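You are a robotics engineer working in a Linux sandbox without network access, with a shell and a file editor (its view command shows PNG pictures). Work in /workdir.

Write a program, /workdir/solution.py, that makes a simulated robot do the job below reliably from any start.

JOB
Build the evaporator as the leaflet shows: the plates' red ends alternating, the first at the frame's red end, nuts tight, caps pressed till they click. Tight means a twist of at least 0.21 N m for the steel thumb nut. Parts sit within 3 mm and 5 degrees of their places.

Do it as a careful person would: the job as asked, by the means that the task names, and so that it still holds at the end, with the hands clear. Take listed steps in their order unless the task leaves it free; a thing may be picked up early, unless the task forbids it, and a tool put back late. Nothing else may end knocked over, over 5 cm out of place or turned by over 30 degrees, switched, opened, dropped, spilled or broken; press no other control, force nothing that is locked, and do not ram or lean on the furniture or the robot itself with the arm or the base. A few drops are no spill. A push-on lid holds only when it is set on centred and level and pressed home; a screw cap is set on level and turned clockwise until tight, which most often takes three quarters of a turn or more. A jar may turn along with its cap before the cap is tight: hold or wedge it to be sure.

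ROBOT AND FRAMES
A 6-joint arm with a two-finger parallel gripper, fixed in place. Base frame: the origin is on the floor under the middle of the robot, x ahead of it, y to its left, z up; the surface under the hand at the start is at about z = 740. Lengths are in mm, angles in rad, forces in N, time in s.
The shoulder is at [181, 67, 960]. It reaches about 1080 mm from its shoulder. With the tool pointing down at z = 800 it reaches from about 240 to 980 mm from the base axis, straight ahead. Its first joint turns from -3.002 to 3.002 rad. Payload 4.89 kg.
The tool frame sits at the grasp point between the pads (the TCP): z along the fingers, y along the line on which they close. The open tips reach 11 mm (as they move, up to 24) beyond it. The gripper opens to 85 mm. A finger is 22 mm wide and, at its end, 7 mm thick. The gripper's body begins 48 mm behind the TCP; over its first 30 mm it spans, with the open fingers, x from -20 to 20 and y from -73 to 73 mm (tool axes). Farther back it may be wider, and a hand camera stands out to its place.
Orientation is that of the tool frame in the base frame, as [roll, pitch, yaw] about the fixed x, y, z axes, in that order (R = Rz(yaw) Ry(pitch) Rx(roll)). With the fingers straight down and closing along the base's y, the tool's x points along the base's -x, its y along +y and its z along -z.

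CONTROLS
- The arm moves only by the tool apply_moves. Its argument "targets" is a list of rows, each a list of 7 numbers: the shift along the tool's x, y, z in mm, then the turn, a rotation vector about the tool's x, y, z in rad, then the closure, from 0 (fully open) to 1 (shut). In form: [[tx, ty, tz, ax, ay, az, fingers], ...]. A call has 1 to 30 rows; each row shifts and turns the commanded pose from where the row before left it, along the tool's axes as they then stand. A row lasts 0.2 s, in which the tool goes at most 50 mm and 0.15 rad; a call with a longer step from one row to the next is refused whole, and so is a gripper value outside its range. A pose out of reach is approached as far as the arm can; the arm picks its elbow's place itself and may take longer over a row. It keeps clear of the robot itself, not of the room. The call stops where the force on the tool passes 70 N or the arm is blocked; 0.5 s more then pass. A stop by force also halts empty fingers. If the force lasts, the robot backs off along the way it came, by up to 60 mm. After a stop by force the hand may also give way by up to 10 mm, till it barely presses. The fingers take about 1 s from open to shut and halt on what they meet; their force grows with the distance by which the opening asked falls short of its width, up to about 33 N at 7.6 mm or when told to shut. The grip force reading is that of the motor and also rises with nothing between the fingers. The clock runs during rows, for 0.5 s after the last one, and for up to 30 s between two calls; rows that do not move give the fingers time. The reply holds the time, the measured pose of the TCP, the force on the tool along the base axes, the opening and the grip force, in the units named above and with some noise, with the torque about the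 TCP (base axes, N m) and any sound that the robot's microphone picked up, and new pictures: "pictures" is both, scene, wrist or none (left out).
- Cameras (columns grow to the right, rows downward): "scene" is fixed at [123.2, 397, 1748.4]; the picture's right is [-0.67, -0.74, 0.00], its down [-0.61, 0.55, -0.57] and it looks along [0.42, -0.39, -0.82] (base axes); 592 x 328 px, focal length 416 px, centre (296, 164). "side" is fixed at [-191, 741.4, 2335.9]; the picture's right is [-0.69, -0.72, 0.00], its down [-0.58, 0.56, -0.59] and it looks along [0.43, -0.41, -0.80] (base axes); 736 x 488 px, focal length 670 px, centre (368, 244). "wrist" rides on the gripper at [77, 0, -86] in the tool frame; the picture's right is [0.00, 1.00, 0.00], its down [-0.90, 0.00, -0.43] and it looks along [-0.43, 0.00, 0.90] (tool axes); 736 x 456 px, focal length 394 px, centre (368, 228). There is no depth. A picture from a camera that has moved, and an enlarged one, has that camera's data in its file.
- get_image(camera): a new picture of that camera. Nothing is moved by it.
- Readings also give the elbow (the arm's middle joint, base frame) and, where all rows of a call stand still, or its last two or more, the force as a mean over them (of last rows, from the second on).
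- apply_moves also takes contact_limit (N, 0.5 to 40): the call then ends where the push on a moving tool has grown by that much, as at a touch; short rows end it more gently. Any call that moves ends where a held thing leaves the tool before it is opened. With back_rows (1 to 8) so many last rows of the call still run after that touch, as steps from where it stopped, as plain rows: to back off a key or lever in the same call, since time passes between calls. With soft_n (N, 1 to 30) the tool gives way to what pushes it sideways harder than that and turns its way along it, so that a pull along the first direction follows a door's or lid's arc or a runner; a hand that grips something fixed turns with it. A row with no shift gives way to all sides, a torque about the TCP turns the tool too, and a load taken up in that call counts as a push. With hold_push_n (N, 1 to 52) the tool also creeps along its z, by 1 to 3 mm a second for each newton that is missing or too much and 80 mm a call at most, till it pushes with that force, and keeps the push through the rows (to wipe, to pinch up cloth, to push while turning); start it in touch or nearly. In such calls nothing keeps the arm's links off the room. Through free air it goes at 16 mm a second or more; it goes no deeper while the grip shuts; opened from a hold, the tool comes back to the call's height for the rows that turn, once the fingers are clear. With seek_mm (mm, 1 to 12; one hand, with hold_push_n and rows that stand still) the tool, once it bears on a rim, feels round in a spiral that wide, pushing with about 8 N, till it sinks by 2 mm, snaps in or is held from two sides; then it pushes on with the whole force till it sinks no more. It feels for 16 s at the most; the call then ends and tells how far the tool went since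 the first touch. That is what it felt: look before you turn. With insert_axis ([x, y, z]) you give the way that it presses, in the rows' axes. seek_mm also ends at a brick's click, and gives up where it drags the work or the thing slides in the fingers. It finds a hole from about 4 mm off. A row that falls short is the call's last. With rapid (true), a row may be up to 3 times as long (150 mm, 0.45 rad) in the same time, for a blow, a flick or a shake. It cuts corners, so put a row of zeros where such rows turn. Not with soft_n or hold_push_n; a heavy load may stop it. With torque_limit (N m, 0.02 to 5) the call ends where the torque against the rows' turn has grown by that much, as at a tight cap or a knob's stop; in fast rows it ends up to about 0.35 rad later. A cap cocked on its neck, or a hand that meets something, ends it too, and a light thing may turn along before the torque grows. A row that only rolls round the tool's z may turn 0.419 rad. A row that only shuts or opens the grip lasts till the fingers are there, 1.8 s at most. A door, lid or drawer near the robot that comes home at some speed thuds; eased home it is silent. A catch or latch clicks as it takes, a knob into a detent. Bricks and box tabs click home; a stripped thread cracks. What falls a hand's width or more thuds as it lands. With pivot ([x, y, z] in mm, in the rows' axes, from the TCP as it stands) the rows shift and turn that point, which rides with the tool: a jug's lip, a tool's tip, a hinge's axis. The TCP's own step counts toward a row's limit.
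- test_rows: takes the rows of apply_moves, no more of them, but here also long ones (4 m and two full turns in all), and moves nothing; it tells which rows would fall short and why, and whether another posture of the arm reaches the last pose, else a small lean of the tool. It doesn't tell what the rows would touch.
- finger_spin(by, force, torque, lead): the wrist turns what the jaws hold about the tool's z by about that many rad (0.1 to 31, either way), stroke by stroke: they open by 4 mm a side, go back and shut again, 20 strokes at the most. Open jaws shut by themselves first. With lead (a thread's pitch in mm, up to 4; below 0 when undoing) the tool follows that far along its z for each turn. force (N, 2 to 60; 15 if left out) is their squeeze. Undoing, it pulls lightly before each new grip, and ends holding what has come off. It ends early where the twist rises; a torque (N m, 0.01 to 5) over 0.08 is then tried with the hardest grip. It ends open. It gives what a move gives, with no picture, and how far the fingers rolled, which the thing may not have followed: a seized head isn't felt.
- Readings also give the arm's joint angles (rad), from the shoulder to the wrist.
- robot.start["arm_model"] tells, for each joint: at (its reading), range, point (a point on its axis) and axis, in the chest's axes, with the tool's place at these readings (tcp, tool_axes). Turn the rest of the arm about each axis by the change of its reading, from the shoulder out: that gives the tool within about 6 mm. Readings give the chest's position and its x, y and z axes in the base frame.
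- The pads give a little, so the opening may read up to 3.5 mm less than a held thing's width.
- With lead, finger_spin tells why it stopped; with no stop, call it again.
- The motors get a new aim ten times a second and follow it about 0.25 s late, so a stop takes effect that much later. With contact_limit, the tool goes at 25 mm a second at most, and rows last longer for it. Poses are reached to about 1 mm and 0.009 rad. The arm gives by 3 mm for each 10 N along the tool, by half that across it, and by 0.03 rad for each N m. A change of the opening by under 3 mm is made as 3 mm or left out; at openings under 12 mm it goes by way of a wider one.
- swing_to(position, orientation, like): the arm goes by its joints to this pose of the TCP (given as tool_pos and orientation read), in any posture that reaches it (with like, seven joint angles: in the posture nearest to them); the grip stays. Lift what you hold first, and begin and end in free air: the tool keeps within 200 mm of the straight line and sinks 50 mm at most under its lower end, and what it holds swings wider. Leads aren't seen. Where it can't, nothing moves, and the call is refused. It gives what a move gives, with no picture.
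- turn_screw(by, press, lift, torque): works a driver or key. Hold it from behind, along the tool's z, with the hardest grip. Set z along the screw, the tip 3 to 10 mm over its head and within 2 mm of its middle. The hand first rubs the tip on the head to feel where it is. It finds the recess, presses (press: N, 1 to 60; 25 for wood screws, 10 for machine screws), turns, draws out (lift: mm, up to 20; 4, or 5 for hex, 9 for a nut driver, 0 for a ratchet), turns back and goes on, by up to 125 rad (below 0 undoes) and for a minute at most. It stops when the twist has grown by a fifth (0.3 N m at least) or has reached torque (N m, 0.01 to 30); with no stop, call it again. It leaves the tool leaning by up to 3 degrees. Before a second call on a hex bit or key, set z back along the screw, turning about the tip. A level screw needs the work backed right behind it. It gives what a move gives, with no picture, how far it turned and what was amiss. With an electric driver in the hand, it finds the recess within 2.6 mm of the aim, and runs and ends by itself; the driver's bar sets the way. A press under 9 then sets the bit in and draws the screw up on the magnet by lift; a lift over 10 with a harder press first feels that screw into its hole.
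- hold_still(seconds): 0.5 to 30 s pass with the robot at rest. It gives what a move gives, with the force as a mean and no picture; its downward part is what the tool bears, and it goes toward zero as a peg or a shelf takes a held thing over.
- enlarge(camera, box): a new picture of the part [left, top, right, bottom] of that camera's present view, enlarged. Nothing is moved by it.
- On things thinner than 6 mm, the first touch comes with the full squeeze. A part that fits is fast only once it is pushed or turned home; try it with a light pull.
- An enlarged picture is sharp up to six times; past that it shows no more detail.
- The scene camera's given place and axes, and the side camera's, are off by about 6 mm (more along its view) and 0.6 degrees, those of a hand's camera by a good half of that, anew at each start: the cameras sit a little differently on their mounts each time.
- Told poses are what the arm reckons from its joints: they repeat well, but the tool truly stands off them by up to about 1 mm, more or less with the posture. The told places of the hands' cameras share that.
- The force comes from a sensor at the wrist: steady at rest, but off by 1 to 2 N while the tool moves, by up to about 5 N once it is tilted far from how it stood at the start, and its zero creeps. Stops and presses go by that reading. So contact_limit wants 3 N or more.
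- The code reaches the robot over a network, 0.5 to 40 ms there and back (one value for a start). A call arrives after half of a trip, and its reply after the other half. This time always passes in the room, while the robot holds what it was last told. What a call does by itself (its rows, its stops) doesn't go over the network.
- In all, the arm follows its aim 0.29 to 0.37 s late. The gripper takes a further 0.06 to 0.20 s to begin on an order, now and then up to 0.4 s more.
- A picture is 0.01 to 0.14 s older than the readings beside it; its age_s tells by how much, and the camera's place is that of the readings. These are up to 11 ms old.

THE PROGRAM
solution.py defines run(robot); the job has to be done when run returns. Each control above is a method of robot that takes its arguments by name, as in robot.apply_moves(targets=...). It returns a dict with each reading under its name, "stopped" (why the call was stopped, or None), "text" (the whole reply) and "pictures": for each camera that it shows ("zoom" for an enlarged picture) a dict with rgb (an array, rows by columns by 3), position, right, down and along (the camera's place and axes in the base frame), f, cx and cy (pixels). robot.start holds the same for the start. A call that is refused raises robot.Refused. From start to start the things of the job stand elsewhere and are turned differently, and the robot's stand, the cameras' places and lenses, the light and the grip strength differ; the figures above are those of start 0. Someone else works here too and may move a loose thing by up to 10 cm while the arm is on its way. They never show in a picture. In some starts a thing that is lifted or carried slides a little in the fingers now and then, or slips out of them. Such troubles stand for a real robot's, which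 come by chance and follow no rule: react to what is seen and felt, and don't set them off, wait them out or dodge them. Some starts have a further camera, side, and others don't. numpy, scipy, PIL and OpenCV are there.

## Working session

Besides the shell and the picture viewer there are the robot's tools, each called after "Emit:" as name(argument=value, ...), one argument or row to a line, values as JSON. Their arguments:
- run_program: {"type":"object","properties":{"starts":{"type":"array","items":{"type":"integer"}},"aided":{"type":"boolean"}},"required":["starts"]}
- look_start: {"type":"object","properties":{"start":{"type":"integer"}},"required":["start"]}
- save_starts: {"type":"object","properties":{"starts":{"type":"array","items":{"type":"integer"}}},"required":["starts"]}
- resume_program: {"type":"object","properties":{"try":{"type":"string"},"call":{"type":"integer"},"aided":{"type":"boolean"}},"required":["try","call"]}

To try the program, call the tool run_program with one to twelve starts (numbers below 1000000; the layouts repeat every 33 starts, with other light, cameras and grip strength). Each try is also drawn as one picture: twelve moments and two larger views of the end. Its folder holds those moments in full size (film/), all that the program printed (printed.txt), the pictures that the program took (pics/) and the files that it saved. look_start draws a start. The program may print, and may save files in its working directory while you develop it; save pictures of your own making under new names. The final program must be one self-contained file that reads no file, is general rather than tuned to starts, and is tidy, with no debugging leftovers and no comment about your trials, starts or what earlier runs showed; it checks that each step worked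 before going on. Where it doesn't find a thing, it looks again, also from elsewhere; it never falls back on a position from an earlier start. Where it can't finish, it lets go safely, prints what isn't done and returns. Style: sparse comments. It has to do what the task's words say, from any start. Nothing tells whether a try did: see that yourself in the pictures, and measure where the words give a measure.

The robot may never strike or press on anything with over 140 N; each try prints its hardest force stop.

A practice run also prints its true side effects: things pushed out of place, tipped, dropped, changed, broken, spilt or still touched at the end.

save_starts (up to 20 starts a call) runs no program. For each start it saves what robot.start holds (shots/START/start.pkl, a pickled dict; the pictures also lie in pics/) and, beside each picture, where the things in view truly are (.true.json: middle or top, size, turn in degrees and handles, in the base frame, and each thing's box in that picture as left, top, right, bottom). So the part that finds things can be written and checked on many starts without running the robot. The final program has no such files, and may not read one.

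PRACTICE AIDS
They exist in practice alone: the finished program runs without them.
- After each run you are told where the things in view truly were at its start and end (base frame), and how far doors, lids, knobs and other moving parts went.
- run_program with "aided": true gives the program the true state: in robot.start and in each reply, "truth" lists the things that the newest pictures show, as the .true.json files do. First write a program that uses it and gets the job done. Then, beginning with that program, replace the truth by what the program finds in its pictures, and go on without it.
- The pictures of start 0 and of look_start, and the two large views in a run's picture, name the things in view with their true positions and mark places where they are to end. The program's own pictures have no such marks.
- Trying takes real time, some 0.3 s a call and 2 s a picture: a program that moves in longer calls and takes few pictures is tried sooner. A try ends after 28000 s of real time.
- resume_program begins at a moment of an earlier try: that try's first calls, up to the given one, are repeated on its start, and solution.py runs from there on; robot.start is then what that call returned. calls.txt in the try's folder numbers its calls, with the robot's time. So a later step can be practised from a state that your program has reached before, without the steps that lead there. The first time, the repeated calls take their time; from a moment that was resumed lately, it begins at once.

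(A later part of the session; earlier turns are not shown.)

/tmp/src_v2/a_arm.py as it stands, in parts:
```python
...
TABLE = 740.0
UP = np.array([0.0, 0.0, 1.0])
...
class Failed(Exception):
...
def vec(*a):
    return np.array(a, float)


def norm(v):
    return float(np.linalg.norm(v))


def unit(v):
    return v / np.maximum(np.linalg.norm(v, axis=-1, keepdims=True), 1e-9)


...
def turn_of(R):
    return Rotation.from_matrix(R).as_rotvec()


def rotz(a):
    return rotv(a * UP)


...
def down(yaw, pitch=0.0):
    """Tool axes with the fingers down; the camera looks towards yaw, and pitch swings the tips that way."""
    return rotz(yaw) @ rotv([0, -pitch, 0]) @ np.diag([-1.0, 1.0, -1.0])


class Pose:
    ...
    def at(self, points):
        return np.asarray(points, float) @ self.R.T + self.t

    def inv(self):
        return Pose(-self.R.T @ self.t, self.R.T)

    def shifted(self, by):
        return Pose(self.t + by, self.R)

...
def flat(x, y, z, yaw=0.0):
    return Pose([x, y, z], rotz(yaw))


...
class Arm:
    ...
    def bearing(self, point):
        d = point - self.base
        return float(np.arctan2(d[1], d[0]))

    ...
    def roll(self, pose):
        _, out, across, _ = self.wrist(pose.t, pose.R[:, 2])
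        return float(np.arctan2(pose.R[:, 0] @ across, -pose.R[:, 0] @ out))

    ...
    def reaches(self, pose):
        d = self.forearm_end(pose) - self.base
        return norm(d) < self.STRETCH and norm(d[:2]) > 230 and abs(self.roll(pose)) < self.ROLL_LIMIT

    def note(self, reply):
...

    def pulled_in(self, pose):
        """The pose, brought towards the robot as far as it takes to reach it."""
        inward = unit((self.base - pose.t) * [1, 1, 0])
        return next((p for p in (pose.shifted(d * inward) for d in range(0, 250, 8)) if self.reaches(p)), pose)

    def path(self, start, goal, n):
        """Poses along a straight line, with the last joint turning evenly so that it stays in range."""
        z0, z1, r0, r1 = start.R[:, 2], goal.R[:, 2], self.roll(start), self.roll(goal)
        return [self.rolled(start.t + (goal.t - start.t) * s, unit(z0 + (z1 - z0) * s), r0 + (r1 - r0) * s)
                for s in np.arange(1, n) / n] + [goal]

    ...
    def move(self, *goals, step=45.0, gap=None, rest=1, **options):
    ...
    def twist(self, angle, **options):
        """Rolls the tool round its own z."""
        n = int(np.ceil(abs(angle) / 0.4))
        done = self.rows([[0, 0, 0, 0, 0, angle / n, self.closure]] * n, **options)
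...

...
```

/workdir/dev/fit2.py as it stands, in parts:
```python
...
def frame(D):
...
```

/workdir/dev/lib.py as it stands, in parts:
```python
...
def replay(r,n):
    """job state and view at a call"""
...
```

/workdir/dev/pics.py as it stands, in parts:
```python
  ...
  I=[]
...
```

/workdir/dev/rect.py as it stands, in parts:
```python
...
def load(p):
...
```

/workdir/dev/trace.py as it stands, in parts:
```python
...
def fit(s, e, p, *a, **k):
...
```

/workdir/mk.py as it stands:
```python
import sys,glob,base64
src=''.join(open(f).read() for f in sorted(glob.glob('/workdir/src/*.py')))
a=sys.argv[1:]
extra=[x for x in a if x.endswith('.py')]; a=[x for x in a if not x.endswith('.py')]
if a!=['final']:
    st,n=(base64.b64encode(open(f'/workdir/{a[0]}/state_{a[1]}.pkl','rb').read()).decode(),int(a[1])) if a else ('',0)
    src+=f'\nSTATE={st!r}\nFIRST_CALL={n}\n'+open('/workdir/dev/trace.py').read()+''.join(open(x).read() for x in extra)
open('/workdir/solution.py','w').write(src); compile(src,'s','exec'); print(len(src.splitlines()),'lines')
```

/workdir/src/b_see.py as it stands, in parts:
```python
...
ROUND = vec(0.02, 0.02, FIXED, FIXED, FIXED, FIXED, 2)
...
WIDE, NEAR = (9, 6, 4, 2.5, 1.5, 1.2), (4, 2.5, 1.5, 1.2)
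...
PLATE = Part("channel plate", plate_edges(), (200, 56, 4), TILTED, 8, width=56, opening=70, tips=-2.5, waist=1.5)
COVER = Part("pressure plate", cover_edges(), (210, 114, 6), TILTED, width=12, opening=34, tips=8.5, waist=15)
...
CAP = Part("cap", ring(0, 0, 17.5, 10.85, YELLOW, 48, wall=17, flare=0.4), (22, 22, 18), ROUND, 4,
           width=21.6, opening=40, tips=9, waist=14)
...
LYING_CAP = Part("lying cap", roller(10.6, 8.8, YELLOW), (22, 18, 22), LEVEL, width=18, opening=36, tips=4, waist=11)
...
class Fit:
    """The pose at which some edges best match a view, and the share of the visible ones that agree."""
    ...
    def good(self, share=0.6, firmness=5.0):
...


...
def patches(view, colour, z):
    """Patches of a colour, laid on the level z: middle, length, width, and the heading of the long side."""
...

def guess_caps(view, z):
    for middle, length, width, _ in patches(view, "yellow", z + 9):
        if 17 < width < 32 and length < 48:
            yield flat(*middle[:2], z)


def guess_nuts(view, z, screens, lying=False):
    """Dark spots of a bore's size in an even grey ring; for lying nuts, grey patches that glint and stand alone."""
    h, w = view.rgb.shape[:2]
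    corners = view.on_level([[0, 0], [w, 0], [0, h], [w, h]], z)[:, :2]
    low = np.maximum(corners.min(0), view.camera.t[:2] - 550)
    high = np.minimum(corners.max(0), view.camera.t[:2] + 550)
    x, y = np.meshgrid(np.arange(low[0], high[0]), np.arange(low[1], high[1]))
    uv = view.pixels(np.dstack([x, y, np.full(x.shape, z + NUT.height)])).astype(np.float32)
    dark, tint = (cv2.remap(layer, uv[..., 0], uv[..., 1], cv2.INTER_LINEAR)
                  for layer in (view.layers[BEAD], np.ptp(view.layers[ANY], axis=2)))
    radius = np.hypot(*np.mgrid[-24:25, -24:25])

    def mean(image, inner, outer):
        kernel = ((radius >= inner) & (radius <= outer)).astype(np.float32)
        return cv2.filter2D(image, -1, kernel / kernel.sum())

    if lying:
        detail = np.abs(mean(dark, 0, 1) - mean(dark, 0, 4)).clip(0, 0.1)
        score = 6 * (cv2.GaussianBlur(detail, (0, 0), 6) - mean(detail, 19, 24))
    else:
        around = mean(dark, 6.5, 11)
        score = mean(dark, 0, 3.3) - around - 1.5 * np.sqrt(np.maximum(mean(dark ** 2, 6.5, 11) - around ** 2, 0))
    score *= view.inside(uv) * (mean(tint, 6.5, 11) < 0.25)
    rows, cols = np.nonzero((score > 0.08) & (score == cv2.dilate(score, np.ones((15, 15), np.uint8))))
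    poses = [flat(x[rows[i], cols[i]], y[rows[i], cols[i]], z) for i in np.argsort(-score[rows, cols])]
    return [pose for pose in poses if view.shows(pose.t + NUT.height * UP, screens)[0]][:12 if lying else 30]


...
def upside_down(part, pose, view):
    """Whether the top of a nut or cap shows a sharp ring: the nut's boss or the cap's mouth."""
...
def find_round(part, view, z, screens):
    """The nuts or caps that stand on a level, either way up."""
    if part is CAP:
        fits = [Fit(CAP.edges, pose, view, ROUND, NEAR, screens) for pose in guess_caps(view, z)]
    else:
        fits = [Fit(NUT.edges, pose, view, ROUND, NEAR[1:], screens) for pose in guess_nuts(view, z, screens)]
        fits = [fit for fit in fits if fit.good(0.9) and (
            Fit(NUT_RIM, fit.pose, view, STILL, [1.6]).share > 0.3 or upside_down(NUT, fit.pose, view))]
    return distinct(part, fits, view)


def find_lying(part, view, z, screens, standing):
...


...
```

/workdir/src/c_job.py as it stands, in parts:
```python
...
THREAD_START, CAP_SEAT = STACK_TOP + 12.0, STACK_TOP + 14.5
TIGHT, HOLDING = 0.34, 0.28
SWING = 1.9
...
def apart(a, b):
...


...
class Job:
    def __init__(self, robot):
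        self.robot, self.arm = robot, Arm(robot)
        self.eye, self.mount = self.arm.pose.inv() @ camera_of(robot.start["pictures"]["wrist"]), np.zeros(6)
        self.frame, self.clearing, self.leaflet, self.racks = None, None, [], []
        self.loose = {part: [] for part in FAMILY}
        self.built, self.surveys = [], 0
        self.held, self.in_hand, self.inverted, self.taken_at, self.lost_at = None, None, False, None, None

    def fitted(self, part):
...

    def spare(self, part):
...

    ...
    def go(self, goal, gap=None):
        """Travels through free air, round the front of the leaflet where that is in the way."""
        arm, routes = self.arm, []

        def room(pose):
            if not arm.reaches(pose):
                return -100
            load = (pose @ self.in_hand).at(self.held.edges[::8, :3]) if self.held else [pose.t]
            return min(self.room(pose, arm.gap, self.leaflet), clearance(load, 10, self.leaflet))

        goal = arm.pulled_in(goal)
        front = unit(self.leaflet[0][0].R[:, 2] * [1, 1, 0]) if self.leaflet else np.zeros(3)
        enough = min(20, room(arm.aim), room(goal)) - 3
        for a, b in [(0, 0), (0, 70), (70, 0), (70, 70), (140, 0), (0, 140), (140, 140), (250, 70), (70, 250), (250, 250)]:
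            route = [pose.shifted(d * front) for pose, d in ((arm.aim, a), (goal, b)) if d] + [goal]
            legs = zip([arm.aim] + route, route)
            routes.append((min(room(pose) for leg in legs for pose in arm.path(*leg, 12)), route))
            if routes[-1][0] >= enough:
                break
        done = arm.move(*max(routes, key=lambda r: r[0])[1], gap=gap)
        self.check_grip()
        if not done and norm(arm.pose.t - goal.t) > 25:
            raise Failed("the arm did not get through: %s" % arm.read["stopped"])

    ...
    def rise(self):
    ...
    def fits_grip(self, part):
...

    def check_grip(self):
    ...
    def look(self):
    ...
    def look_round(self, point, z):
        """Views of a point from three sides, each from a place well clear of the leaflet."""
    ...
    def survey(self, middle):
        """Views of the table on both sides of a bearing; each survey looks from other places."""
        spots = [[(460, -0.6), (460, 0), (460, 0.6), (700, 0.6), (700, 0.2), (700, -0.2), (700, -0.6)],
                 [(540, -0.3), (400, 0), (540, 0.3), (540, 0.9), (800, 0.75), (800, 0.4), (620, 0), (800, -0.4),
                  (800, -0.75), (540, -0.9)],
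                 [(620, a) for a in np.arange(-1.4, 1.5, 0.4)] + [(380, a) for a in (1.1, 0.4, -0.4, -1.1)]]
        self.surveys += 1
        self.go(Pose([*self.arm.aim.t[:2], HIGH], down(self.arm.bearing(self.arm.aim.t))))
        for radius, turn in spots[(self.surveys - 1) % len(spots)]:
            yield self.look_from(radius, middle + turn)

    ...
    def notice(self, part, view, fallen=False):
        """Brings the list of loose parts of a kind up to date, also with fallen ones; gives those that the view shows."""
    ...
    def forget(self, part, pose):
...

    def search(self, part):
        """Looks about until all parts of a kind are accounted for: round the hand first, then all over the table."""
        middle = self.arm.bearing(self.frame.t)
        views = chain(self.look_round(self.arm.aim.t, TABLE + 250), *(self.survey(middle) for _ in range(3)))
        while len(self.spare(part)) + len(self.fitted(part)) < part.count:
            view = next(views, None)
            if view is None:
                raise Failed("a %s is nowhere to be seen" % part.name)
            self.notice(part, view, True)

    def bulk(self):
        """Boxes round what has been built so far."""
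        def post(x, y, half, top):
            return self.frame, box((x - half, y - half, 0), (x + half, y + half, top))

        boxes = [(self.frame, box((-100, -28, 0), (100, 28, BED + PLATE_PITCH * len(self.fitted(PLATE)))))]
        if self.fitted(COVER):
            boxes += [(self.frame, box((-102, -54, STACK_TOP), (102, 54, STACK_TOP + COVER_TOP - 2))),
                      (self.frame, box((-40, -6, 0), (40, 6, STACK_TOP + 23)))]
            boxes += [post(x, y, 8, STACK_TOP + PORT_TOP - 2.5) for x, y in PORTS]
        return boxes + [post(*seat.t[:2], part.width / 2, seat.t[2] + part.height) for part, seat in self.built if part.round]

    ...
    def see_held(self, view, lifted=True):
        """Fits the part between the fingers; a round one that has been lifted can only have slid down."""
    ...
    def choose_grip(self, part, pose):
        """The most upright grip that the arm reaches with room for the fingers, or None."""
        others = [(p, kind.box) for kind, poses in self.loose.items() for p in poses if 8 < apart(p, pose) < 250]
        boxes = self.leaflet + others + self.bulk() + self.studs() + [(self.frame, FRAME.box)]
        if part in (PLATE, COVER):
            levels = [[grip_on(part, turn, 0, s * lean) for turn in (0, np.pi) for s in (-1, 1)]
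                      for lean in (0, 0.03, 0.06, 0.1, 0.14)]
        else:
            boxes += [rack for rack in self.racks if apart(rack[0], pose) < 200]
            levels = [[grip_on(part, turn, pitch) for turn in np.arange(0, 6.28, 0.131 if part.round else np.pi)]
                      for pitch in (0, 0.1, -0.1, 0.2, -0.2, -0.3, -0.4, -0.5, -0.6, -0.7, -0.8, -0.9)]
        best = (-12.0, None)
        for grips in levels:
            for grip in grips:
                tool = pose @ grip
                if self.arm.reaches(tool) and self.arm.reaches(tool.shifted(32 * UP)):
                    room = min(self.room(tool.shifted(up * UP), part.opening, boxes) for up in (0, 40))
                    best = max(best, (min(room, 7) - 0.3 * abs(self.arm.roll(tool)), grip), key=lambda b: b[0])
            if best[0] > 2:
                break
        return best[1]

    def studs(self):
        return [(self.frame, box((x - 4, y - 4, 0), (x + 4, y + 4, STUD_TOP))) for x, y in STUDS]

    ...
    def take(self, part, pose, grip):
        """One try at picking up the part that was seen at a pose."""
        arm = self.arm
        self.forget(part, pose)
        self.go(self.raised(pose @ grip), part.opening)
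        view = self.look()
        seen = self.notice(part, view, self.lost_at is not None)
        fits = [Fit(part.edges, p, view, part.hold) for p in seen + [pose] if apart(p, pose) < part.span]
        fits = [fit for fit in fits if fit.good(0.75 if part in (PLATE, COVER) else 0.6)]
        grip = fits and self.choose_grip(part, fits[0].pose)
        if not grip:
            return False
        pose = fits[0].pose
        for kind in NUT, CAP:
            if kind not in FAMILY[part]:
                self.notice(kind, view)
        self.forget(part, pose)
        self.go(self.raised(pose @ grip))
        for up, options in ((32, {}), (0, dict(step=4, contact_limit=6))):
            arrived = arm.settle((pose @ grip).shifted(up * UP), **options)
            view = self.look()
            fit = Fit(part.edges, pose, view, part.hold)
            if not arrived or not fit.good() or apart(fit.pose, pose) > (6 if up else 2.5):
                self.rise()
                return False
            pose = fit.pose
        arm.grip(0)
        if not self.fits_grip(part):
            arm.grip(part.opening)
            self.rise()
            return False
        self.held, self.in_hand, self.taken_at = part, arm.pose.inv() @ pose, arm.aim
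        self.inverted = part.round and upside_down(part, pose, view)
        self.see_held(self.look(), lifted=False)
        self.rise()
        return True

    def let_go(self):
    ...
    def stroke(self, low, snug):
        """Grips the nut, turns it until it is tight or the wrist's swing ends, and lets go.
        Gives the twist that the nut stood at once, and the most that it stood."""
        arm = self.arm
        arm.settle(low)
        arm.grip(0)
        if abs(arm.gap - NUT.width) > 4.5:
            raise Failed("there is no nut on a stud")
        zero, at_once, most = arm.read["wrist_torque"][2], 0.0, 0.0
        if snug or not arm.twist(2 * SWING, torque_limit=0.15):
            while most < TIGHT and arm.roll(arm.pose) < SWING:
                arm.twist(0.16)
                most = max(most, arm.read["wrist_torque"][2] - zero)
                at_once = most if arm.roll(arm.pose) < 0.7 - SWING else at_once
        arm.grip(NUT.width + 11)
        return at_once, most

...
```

View /workdir/m1.png

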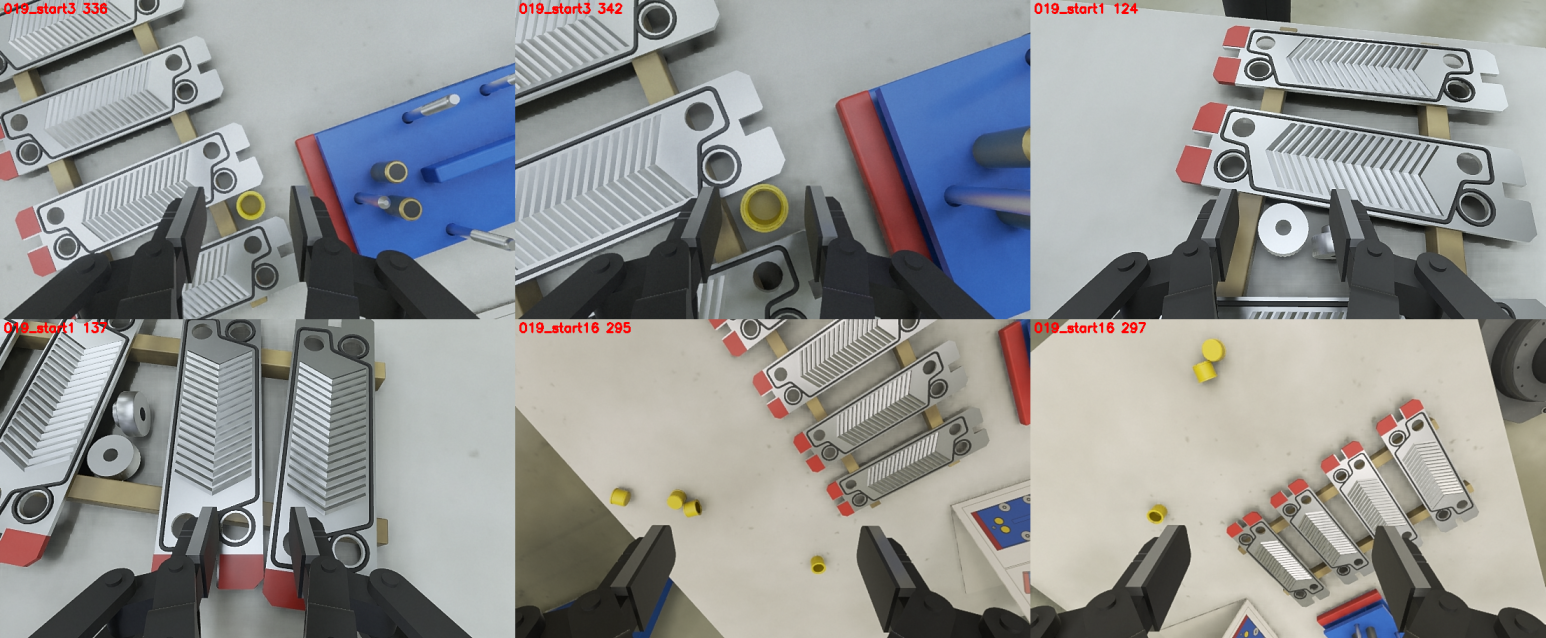

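```bash
cd /workdir && cat > dev/t9.py <<'E'
from lib import *
for r,p in (('019_start9',[-23.9,-504.4]),('019_start16',[-35.7,-533.8])):
    D=pickle.load(open(f'/workdir/runs/{r}/looks.pkl','rb')); b=D[max(D)]['base']; d=vec(*p)-b[:2]
    print(b,np.degrees(np.arctan2(d[1],d[0])),norm(d),np.degrees(np.arctan2(d[1],d[0])-np.arcsin(134/norm(d))))
out=[]
for s in range(33):
    st=pickle.load(open(f'/workdir/shots/{s}/start.pkl','rb'))
    chest=Pose(st["chest position"],np.array(st["chest axes"],float).T); b=chest.at(st["arm_model"]["point"][0])
    T=[t for f in glob.glob(f'/workdir/shots/{s}/pics/*.true.json') for t in (lambda x:x if isinstance(x,list) else x.get('things',x))(json.load(open(f)))]
    J=[]
    for t in T:
        if 'cap' in t['name'] or 'nut' in t['name']:
            d=vec(*(t.get('middle') or t.get('top'))[:2])-b[:2]; J.append(np.degrees(np.arctan2(d[1],d[0])-np.arcsin(134/norm(d))-chest.yaw))
    out.append((s,round(min(J)),round(max(J)),round(np.degrees(chest.yaw))))
print(out)
E
python dev/t9.py
```

```text
[ 60.1   -0.08 960.2 ] -99.4563530225692 511.2716469510117 -114.65055911749421
[ 60.    -0.18 959.9 ] -100.16732772684121 542.1374948995872 -114.47742446619027Traceback (most recent call last):
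  File "/workdir/dev/t9.py", line 13, in <module>
    d=vec(*(t.get('middle') or t.get('top'))[:2])-b[:2]; J.append(np.degrees(np.arctan2(d[1],d[0])-np.arcsin(134/norm(d))-chest.yaw))
           ~~~~~~~~~~~~~~~~~~~~~~~~~~~~~~~~~^^^^
TypeError: 'NoneType' object is not subscriptable
```

```bash
cd /workdir && python - <<'E'
import json,glob
f=glob.glob('/workdir/shots/1/pics/*scene*.true.json')[0]; x=json.load(open(f)); print(str(x)[:600])
E
grep -n "short by\|out of reach" runs/01[5-9]*/log.txt | cut -c1-260 | head
```

```text
{'time_s': 0.0, 'things': [{'name': 'evaporator frame', 'centre': [447.0, -580.0, 780.0], 'size': [240.0, 120.0, 81.0], 'yaw': -138.0, 'tilt': 0, 'foot_top_z': [740.0, 821.0], 'box': [300, 112, 367, 174]}, {'name': 'channel plate', 'centre': [485.0, -210.0, 756.0], 'size': [200.0, 56.0, 4.0], 'yaw': -135.0, 'tilt': 0, 'foot_top_z': [754.0, 758.0], 'box': [215, 100, 252, 137]}, {'name': 'channel plate', 'centre': [120.0, -614.0, 756.0], 'size': [200.0, 56.0, 4.0], 'yaw': -137.0, 'tilt': 0, 'foot_top_z': [754.0, 758.0], 'box': [299, 197, 354, 261]}, {'name': 'channel plate', 'centre': [543.0, -2
runs/019_start16/log.txt:79:[322 471.8s]    ! {} [-35.7, -533.8, 1060.1] F [-0.1, 0.2, 0.2] gap 85.1  {'out of reach, approached as far as the arm can': "row 2 (row 2: the arm would meet the robot's body; short by 40.0 mm and 0.07 rad)"}
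runs/019_start9/log.txt:32:[133 246.7s]    ! {} [-23.9, -504.4, 1059.5] F [0.0, 0.5, -0.6] gap 85.2  {'out of reach, approached as far as the arm can': "row 17 (row 17: the arm would meet the robot's body; short by 23.0 mm and 0.035 rad)"}
```

```bash
cd /workdir && sed -i "s/(t.get('middle') or t.get('top'))/t['centre']/; s/out.append((s,round(min(J)),round(max(J)),round(np.degrees(chest.yaw))))/out.append((s,round(min(J)),round(max(J)),b[:2].round().tolist()))/" dev/t9.py && python dev/t9.py
```

```text
[ 60.1   -0.08 960.2 ] -99.4563530225692 511.2716469510117 -114.65055911749421
[ 60.    -0.18 959.9 ] -100.16732772684121 542.1374948995872 -114.47742446619027
[(0, -67, 25, [60.0, 0.0]), (1, -106, -24, [60.0, 0.0]), (2, -104, -22, [60.0, 0.0]), (3, -93, -25, [60.0, 0.0]), (4, -96, -17, [60.0, 0.0]), (5, -98, -18, [60.0, 0.0]), (6, -97, -10, [60.0, 0.0]), (7, -106, -23, [60.0, 0.0]), (8, -98, -18, [60.0, -0.0]), (9, -94, -5, [60.0, -0.0]), (10, -97, -8, [60.0, -0.0]), (11, -87, -16, [60.0, 0.0]), (12, -91, -21, [60.0, 0.0]), (13, -95, -9, [60.0, 0.0]), (14, -98, -19, [60.0, -0.0]), (15, -99, -11, [60.0, -0.0]), (16, -89, -18, [60.0, -0.0]), (17, -98, -17, [60.0, 0.0]), (18, -95, -24, [60.0, 0.0]), (19, -93, -5, [60.0, 0.0]), (20, -101, -25, [60.0, -0.0]), (21, -98, -8, [60.0, 0.0]), (22, -96, -12, [60.0, 0.0]), (23, -111, -14, [60.0, 0.0]), (24, -89, -18, [60.0, 0.0]), (25, -97, -21, [60.0, 0.0]), (26, -93, -15, [60.0, 0.0]), (27, -108, -19, [60.0, 0.0]), (28, -96, -22, [60.0, 0.0]), (29, -102, -28, [60.0, 0.0]), (30, -93, -19, [60.0, 0.0]), (31, -103, -13, [60.0, 0.0]), (32, -83, -16, [60.0, -0.0])]
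```

```bash
cd /workdir && cat > dev/x3.py <<'E'

def _run(robot):
    j = Job(robot); arm = j.arm
    for r, z, pitch in ((380, 1060, 0), (520, 1060, 0), (520, 770, 0), (650, 770, 0), (650, 880, 0), (750, 770, 0), (750, 880, 0), (750, 1060, 0), (850, 770, 0), (850, 880, 0), (900, 770, .5)):
        o = []
        for sign in (-1, 1):
            lo, hi = 60, 175
            for _ in range(7):
                m = (lo + hi) / 2
                def at(deg):
                    rc = r - 242 * np.sin(pitch); a = np.radians(deg) + np.arcsin(134 / rc)
                    return Pose([60 + r * np.cos(a), r * np.sin(a), z], down(a, pitch))
                P = [arm.pose] + [at(-45 + (sign * m + 45) * s) for s in np.linspace(0, 1, 8)]
                rows = [[*map(float, (a.inv() @ b).t), *map(float, turn_of((a.inv() @ b).R)), 0] for a, b in zip(P, P[1:])]
                t = robot.test_rows(targets=rows)['text']
                if 'short by' in t or 'would meet' in t: hi = m; why = t
                else: lo = m
            o.append(round(sign * lo, 1))
        print(r, z, pitch, o)
    print(why[:600]); print(t[:300])
E
python mk.py dev/x3.py
```

```text
1447 lines
```

Emit:
run_program(
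  starts=[1],
)

```text
start 1: the program ran to its end; ended at 1 s after 154 calls; force stops 0; side effects: none; picture: runs/020_start1/film.png
truly, at the start (base frame, mm): evaporator frame middle [447.0, -580.0, 780.0], turned -138.0 degrees; channel plate middle [485.0, -210.0, 756.0], turned -135.0 degrees; channel plate middle [120.0, -614.0, 756.0], turned -137.0 degrees; channel plate middle [543.0, -270.0, 756.0], turned -136.0 degrees; channel plate middle [179.0, -673.0, 756.0], turned -138.0 degrees; channel plate middle [600.0, -330.0, 756.0], turned -135.0 degrees; channel plate middle [237.0, -733.0, 756.0], turned -137.0 degrees; channel plate middle [658.0, -389.0, 756.0], turned -136.0 degrees; channel plate middle [295.0, -792.0, 756.0], turned -138.0 degrees; blue pressure plate middle [315.0, -475.0, 756.0], turned 62.0 degrees; steel thumb nut middle [605.0, -99.0, 748.0], turned 99.0 degrees; steel thumb nut middle [657.0, -179.0, 748.0], turned 173.0 degrees; steel thumb nut middle [719.0, -220.0, 748.0], turned 28.0 degrees; steel thumb nut middle [788.0, -267.0, 748.0], turned 114.0 degrees; yellow port cap middle [-9.0, -739.0, 749.0], turned -94.0 degrees; yellow port cap middle [9.0, -687.0, 749.0], turned 134.0 degrees
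truly, at the end (base frame, mm): evaporator frame middle [447.0, -580.0, 780.0], turned -138.0 degrees; channel plate middle [485.0, -210.0, 756.0], turned -135.0 degrees; channel plate middle [120.0, -614.0, 756.0], turned -137.0 degrees; channel plate middle [543.0, -270.0, 756.0], turned -136.0 degrees; channel plate middle [179.0, -673.0, 756.0], turned -138.0 degrees; channel plate middle [600.0, -330.0, 756.0], turned -135.0 degrees; channel plate middle [237.0, -733.0, 756.0], turned -137.0 degrees; channel plate middle [658.0, -389.0, 756.0], turned -136.0 degrees; channel plate middle [295.0, -792.0, 756.0], turned -138.0 degrees; blue pressure plate middle [315.0, -475.0, 756.0], turned 62.0 degrees; steel thumb nut middle [605.0, -99.0, 748.0], turned 99.0 degrees; steel thumb nut middle [657.0, -179.0, 748.0], turned 173.0 degrees; steel thumb nut middle [719.0, -220.0, 748.0], turned 28.0 degrees; steel thumb nut middle [788.0, -267.0, 748.0], turned 114.0 degrees; yellow port cap middle [-9.0, -739.0, 749.0], turned -94.0 degrees; yellow port cap middle [9.0, -687.0, 749.0], turned 134.0 degrees
380 1060 0 [-105.8, 60]
520 1060 0 [-114.8, 120.2]
520 770 0 [-108.5, 124.7]
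650 770 0 [-114.8, 124.7]
650 880 0 [-111.2, 124.7]
750 770 0 [-126.5, 123.8]
750 880 0 [-116.6, 123.8]
750 1060 0 [-113.0, 124.7]
850 770 0 [-149.8, 122.9]
850 880 0 [-149.8, 122.9]
900 770 0.5 [-149.8, 122.9]
would fall short: row 8 (row 8: the arm would meet the robot's body; short by 9.0 mm and 0.017 rad; no clear posture reaches the last pose from here; it does with the tool turned by [-0.244, -0.017, 0.087] rad about the base axes)
would fall short: row 8 (row 8: the arm would meet the robot's body; short by 9.0 mm and 0.017 rad; no clear posture reaches the last pose from here; it does with the tool turned by [-0.244, -0.017, 0.087] rad about the base axes)
154
```

```bash
cd /workdir && for s in 2 4 16; do echo == $s; sed -n '/STEP tightening/,/STEP cap 1/p' runs/017_start$s/log.txt | grep stroke | cut -c17-200; done
```

```text
== 2
stroke [0.0, 0.0] to 1.90 [0.02] F 1.3
stroke [0.0, 0.0] to 1.90 [0.04] F 0.1
stroke [0.0, 0.0] to 1.89 [-0.02] F 1.5
stroke [0.0, 0.0] to 1.90 [0.04] F 0.4
stroke [0.0, 0.0] to 1.90 [0.1] F 1.3
stroke [0.0, 0.0] to 1.89 [0.07] F 1.2
stroke [0.0, 0.0] to 1.90 [-0.01] F 1.2
stroke [0.0, 0.0] to 1.90 [0.09] F 2.3
stroke [0.0, 0.36] to 1.74 [-0.11, 0.17, 0.16, 0.12, 0.16, 0.16, 0.17, 0.17, 0.18, 0.18, 0.2, 0.18, 0.2, 0.21, 0.35] F 2.3
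stroke [0.0, 0.3] to 1.98 [-0.13, 0.15, 0.13, 0.14, 0.15, 0.17, 0.16, 0.19, 0.17, 0.18, 0.18, 0.21, 0.2, 0.18, 0.18, 0.22, 0.11, 0.25, 0.22, 0.23, 0.26] F 2.5
stroke [0.0, 0.0] to 1.90 [0.11] F 1.9
stroke [0.0, 0.35] to 1.94 [-0.14, 0.36] F 1.3
 stroke [0.36, 0.36] to -1.42 [0.11, 0.04, 0.35] F 1.5
 stroke [0.42, 0.42] to -1.74 [0.35] F 1.2
 stroke [0.33, 0.38] to -0.88 [-0.18, 0.27, 0.28, 0.28, 0.29, 0.3, 0.34] F 1.9
 stroke [0.35, 0.35] to -1.26 [0.28, 0.15, -0.03, 0.44] F 1.8
== 4
stroke [0.0, 0.0] to 1.90 [0.05] F 0.9
stroke [0.0, 0.0] to 1.90 [0.05] F 2.8
stroke [0.0, 0.0] to 1.90 [0.05] F 0.9
stroke [0.0, 0.0] to 1.90 [0.04] F 0.7
stroke [0.0, 0.0] to 1.90 [0.11] F 3.9
stroke [0.0, 0.0] to 1.90 [0.14] F 3.0
stroke [0.0, 0.0] to 1.90 [0.07] F 0.9
stroke [0.0, 0.0] to 1.89 [0.08] F 0.8
stroke [0.0, 0.66] to 1.84 [-0.1, 0.17, 0.16, 0.17, 0.2, 0.2, 0.17, 0.22, 0.21, 0.22, 0.23, 0.24, 0.23, 0.67] F 1.7
stroke [0.15, 0.4] to 1.66 [-0.09, 0.18, 0.17, 0.19, 0.17, 0.13, 0.17, 0.21, 0.23, 0.19, 0.22, 0.24, 0.24, 0.24, 0.22, 0.27, 0.26, 0.27, 0.28, 0.43] F 4.2
stroke [0.0, 0.0] to 1.90 [0.1] F 3.7
stroke [0.0, 0.22] to 2.06 [-0.15, 0.27, 0.22] F 1.4
 stroke [0.38, 0.38] to -1.74 [0.39] F 1.3
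 stroke [0.54, 0.54] to -1.58 [0.15, 0.56] F 3.3
 stroke [0.28, 0.35] to 0.19 [-0.13, 0.27, 0.27, 0.24, 0.31, 0.31, 0.3, 0.33, 0.33, 0.32, 0.35, 0.35, 0.37, 0.38] F 4.3
 stroke [0.3, 0.34] to -0.62 [0.23, 0.27, 0.28, 0.28, 0.3, 0.31, 0.31, 0.32] F 4.2
== 16
stroke [0.0, 0.0] to 1.90 [-0.02] F 0.4
stroke [0.0, 0.0] to 1.91 [0.02] F 2.0
stroke [0.0, 0.0] to 1.90 [0.03] F 0.8
stroke [0.0, 0.0] to 1.90 [0.04] F 0.3
stroke [0.0, 0.0] to 1.90 [0.1] F 4.8
stroke [0.0, 0.0] to 1.89 [0.03] F 0.7
stroke [0.0, 0.0] to 1.90 [0.07] F 0.6
stroke [0.0, 0.0] to 1.89 [0.06] F 0.9
stroke [0.0, 0.44] to 1.89 [-0.13, 0.15, 0.15, 0.14, 0.18, 0.18, 0.18, 0.17, 0.21, 0.19, 0.19, 0.18, 0.25, 0.22, 0.22, 0.25, 0.42] F 1.3
stroke [0.18, 0.34] to 1.84 [-0.09, 0.16, 0.16, 0.15, 0.15, 0.19, 0.2, 0.19, 0.22, 0.21, 0.21, 0.23, 0.24, 0.25, 0.25, 0.25, 0.26, 0.28, 0.26, 0.28, 0.32] F 3.6
stroke [0.0, 0.06] to 2.01 [-0.03, 0.07, 0.03] F 3.2
 stroke [0.0, 0.18] to 1.98 [-0.09, 0.15, 0.2] F 2.8
 stroke [0.46, 0.46] to -1.76 [0.47] F 3.8
 stroke [0.47, 0.47] to -1.74 [0.51] F 3.3
 stroke [0.14, 0.48] to -1.03 [0.05, 0.09, 0.13, 0.08, 0.47] F 1.7
 stroke [0.48, 0.48] to -1.42 [0.1, 0.26, 0.47] F 1.7
 stroke [0.49, 0.49] to -1.75 [0.48] F 3.9
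 stroke [0.51, 0.51] to -1.74 [0.51] F 0.5
 stroke [0.54, 0.54] to -1.58 [0.14, 0.52] F 0.4
 stroke [0.48, 0.48] to -1.42 [0.14, 0.29, 0.48] F 0.6
```

```bash
cd /workdir && python - <<'E'
def rep(a,b):
    global s
    assert s.count(a)==1,(s.count(a),a); s=s.replace(a,b)
def between(a,b,new):
    global s
    i=s.index(a); j=s.index(b,i); s=s[:i]+new+s[j:]
s=open('src/a_arm.py').read()
rep('''        return norm(d) < self.STRETCH and norm(d[:2]) > 230 and abs(self.roll(pose)) < self.ROLL_LIMIT
''','''        clear_of_body = norm(d[:2]) > 230 and -1.49 - 0.00079 * norm(d[:2]) < np.arctan2(d[1], d[0]) < 2.05
        return clear_of_body and norm(d) < self.STRETCH and abs(self.roll(pose)) < self.ROLL_LIMIT
''')
between('    def pulled_in','    def path','''    def pulled_in(self, pose):
        """The pose, brought towards the robot or round to its front as far as it takes to reach it."""
        inward = unit((self.base - pose.t) * [1, 1, 0])
        nearer = (pose.shifted(d * way) for d in range(0, 320, 8) for way in (inward, np.cross(inward, UP)))
        return next((p for p in nearer if self.reaches(p)), pose)

''')
open('src/a_arm.py','w').write(s)

s=open('src/b_see.py').read()
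between('def guess_caps','def guess_nuts','''def guess_caps(view, z):
    """Yellow patches of a cap's size, and both ends of longer ones."""
    for middle, length, width, heading in patches(view, "yellow", z + 9):
        if 16 < width < 45 and length < 75:
            for slide in [0] if length < 36 else [0, length / 2 - 13, 13 - length / 2]:
                yield flat(*middle[:2], z).shifted(slide * rotz(heading)[:, 0])


''')
rep('fits = [Fit(CAP.edges, pose, view, ROUND, NEAR, screens) for pose in guess_caps(view, z)]','fits = [Fit(CAP.edges, pose, view, ROUND, WIDE[1:], screens) for pose in guess_caps(view, z)]')
open('src/b_see.py','w').write(s)

s=open('src/c_job.py').read()
rep('TIGHT, HOLDING = 0.34, 0.28','TIGHT, HOLDING = 0.42, 0.28')
rep('arm.twist(0.16)','arm.twist(0.16 if most < HOLDING else 0.08)')
rep('''        done = arm.move(*max(routes, key=lambda r: r[0])[1], gap=gap)
        self.check_grip()
        if not done and norm(arm.pose.t - goal.t) > 25:
''','''        arm.move(*max(routes, key=lambda r: r[0])[1], gap=gap)
        self.check_grip()
        if arm.read["stopped"] and norm(arm.pose.t - goal.t) > 25:
''')
rep('[(620, a) for a in np.arange(-1.4, 1.5, 0.4)] + [(380, a) for a in (1.1, 0.4, -0.4, -1.1)]]','[(680, a) for a in np.arange(-1.05, 1.1, 0.35)] + [(400, a) for a in (0.9, 0.3, -0.3, -0.9)]]')
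between('    def search','    def bulk','''    def search(self, part):
        """Looks for missing parts of a kind: round the hand, then all over the table, and twice more if there is none."""
        middle = self.arm.bearing(self.frame.t)
        first = chain(self.look_round(self.arm.aim.t, TABLE + 250), self.survey(middle))
        more = chain(self.survey(middle), self.survey(middle))
        for views, enough in (first, part.count - len(self.fitted(part))), (more, 1):
            while len(self.spare(part)) < enough and (view := next(views, None)):
                self.notice(part, view, True)
        if not self.spare(part):
            raise Failed("a %s is nowhere to be seen" % part.name)

''')
between('        best = (-12.0','    def studs','''        best = (-np.inf, None)
        for grips in levels:
            for grip in grips:
                tool = pose @ grip
                if self.arm.reaches(tool) and self.arm.reaches(tool.shifted(32 * UP)):
                    room = min(self.room(tool.shifted(up * UP), part.opening, boxes) for up in (0, 40))
                    misses = sum(apart(tool, old) < 20 and abs(tool.R[:, 1] @ old.R[:, 1]) > 0.94 for old in self.missed)
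                    worth = min(room, 7) - 0.3 * abs(self.arm.roll(tool)) - 6 * misses * part.round
                    best = (worth, grip) if room > -12 and worth > best[0] else best
            if best[0] > 2:
                break
        return best[1]

''')
rep('''        """The most upright grip that the arm reaches with room for the fingers, or None."""''','''        """The most upright grip that the arm reaches with room for the fingers and that has not missed yet, or None."""''')
rep('self.built, self.surveys = [], 0','self.built, self.missed, self.surveys = [], [], 0')
rep('''            if not arrived or not fit.good() or apart(fit.pose, pose) > (6 if up else 2.5):
                self.rise()
                return False
            pose = fit.pose
        arm.grip(0)
        if not self.fits_grip(part):
            arm.grip(part.opening)
            self.rise()
            return False
        self.held, self.in_hand, self.taken_at = part, arm.pose.inv() @ pose, arm.aim
        self.inverted = part.round and upside_down(part, pose, view)
        self.see_held(self.look(), lifted=False)
        self.rise()
        return True
''','''            if not arrived or not fit.good(least - 0.15, 4) or apart(fit.pose, pose) > (6 if up else 2.5):
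                break
            pose = fit.pose
        else:
            arm.grip(0)
            if self.fits_grip(part):
                self.held, self.in_hand, self.taken_at = part, arm.pose.inv() @ pose, arm.aim
                self.inverted = part.round and upside_down(part, pose, view)
                self.see_held(self.look(), lifted=False)
                self.rise()
                return True
            arm.grip(part.opening)
        self.missed.append(arm.aim)
        self.rise()
        return False
''')
rep('''        arm = self.arm
        self.forget(part, pose)
''','''        arm, least = self.arm, 0.75 if part in (PLATE, COVER) else 0.6
        self.forget(part, pose)
''')
rep('fit.good(0.75 if part in (PLATE, COVER) else 0.6)','fit.good(least)')
open('src/c_job.py','w').write(s)
E
cat > dev/t10.py <<'E'
from lib import *
for n in (295,297,299):
    j,v=replay('019_start16',n); a=find_round(CAP,v,740,[]); b=find_lying(LYING_CAP,v,740,[],a)
    print(n,[p.t[:2] for p in a],[(p.t[:2],round(np.degrees(p.yaw))) for p in b])
E
python dev/t10.py; python mk.py
```

```text
295 [array([ 442.07, -960.14]), array([ 210.82, -909.68])] [(array([ 234.99, -916.39]), 123), (array([ 137.05, -929.66]), 90)]
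297 [array([ 442.38, -958.8 ]), array([ 210.79, -909.49])] [(array([ 234.77, -916.31]), 124)]
299 [array([ 441.41, -959.64]), array([ 211.38, -910.19]), array([ 234.18, -917.13])] [(array([ 136.58, -930.17]), 89)]
1435 lines
```

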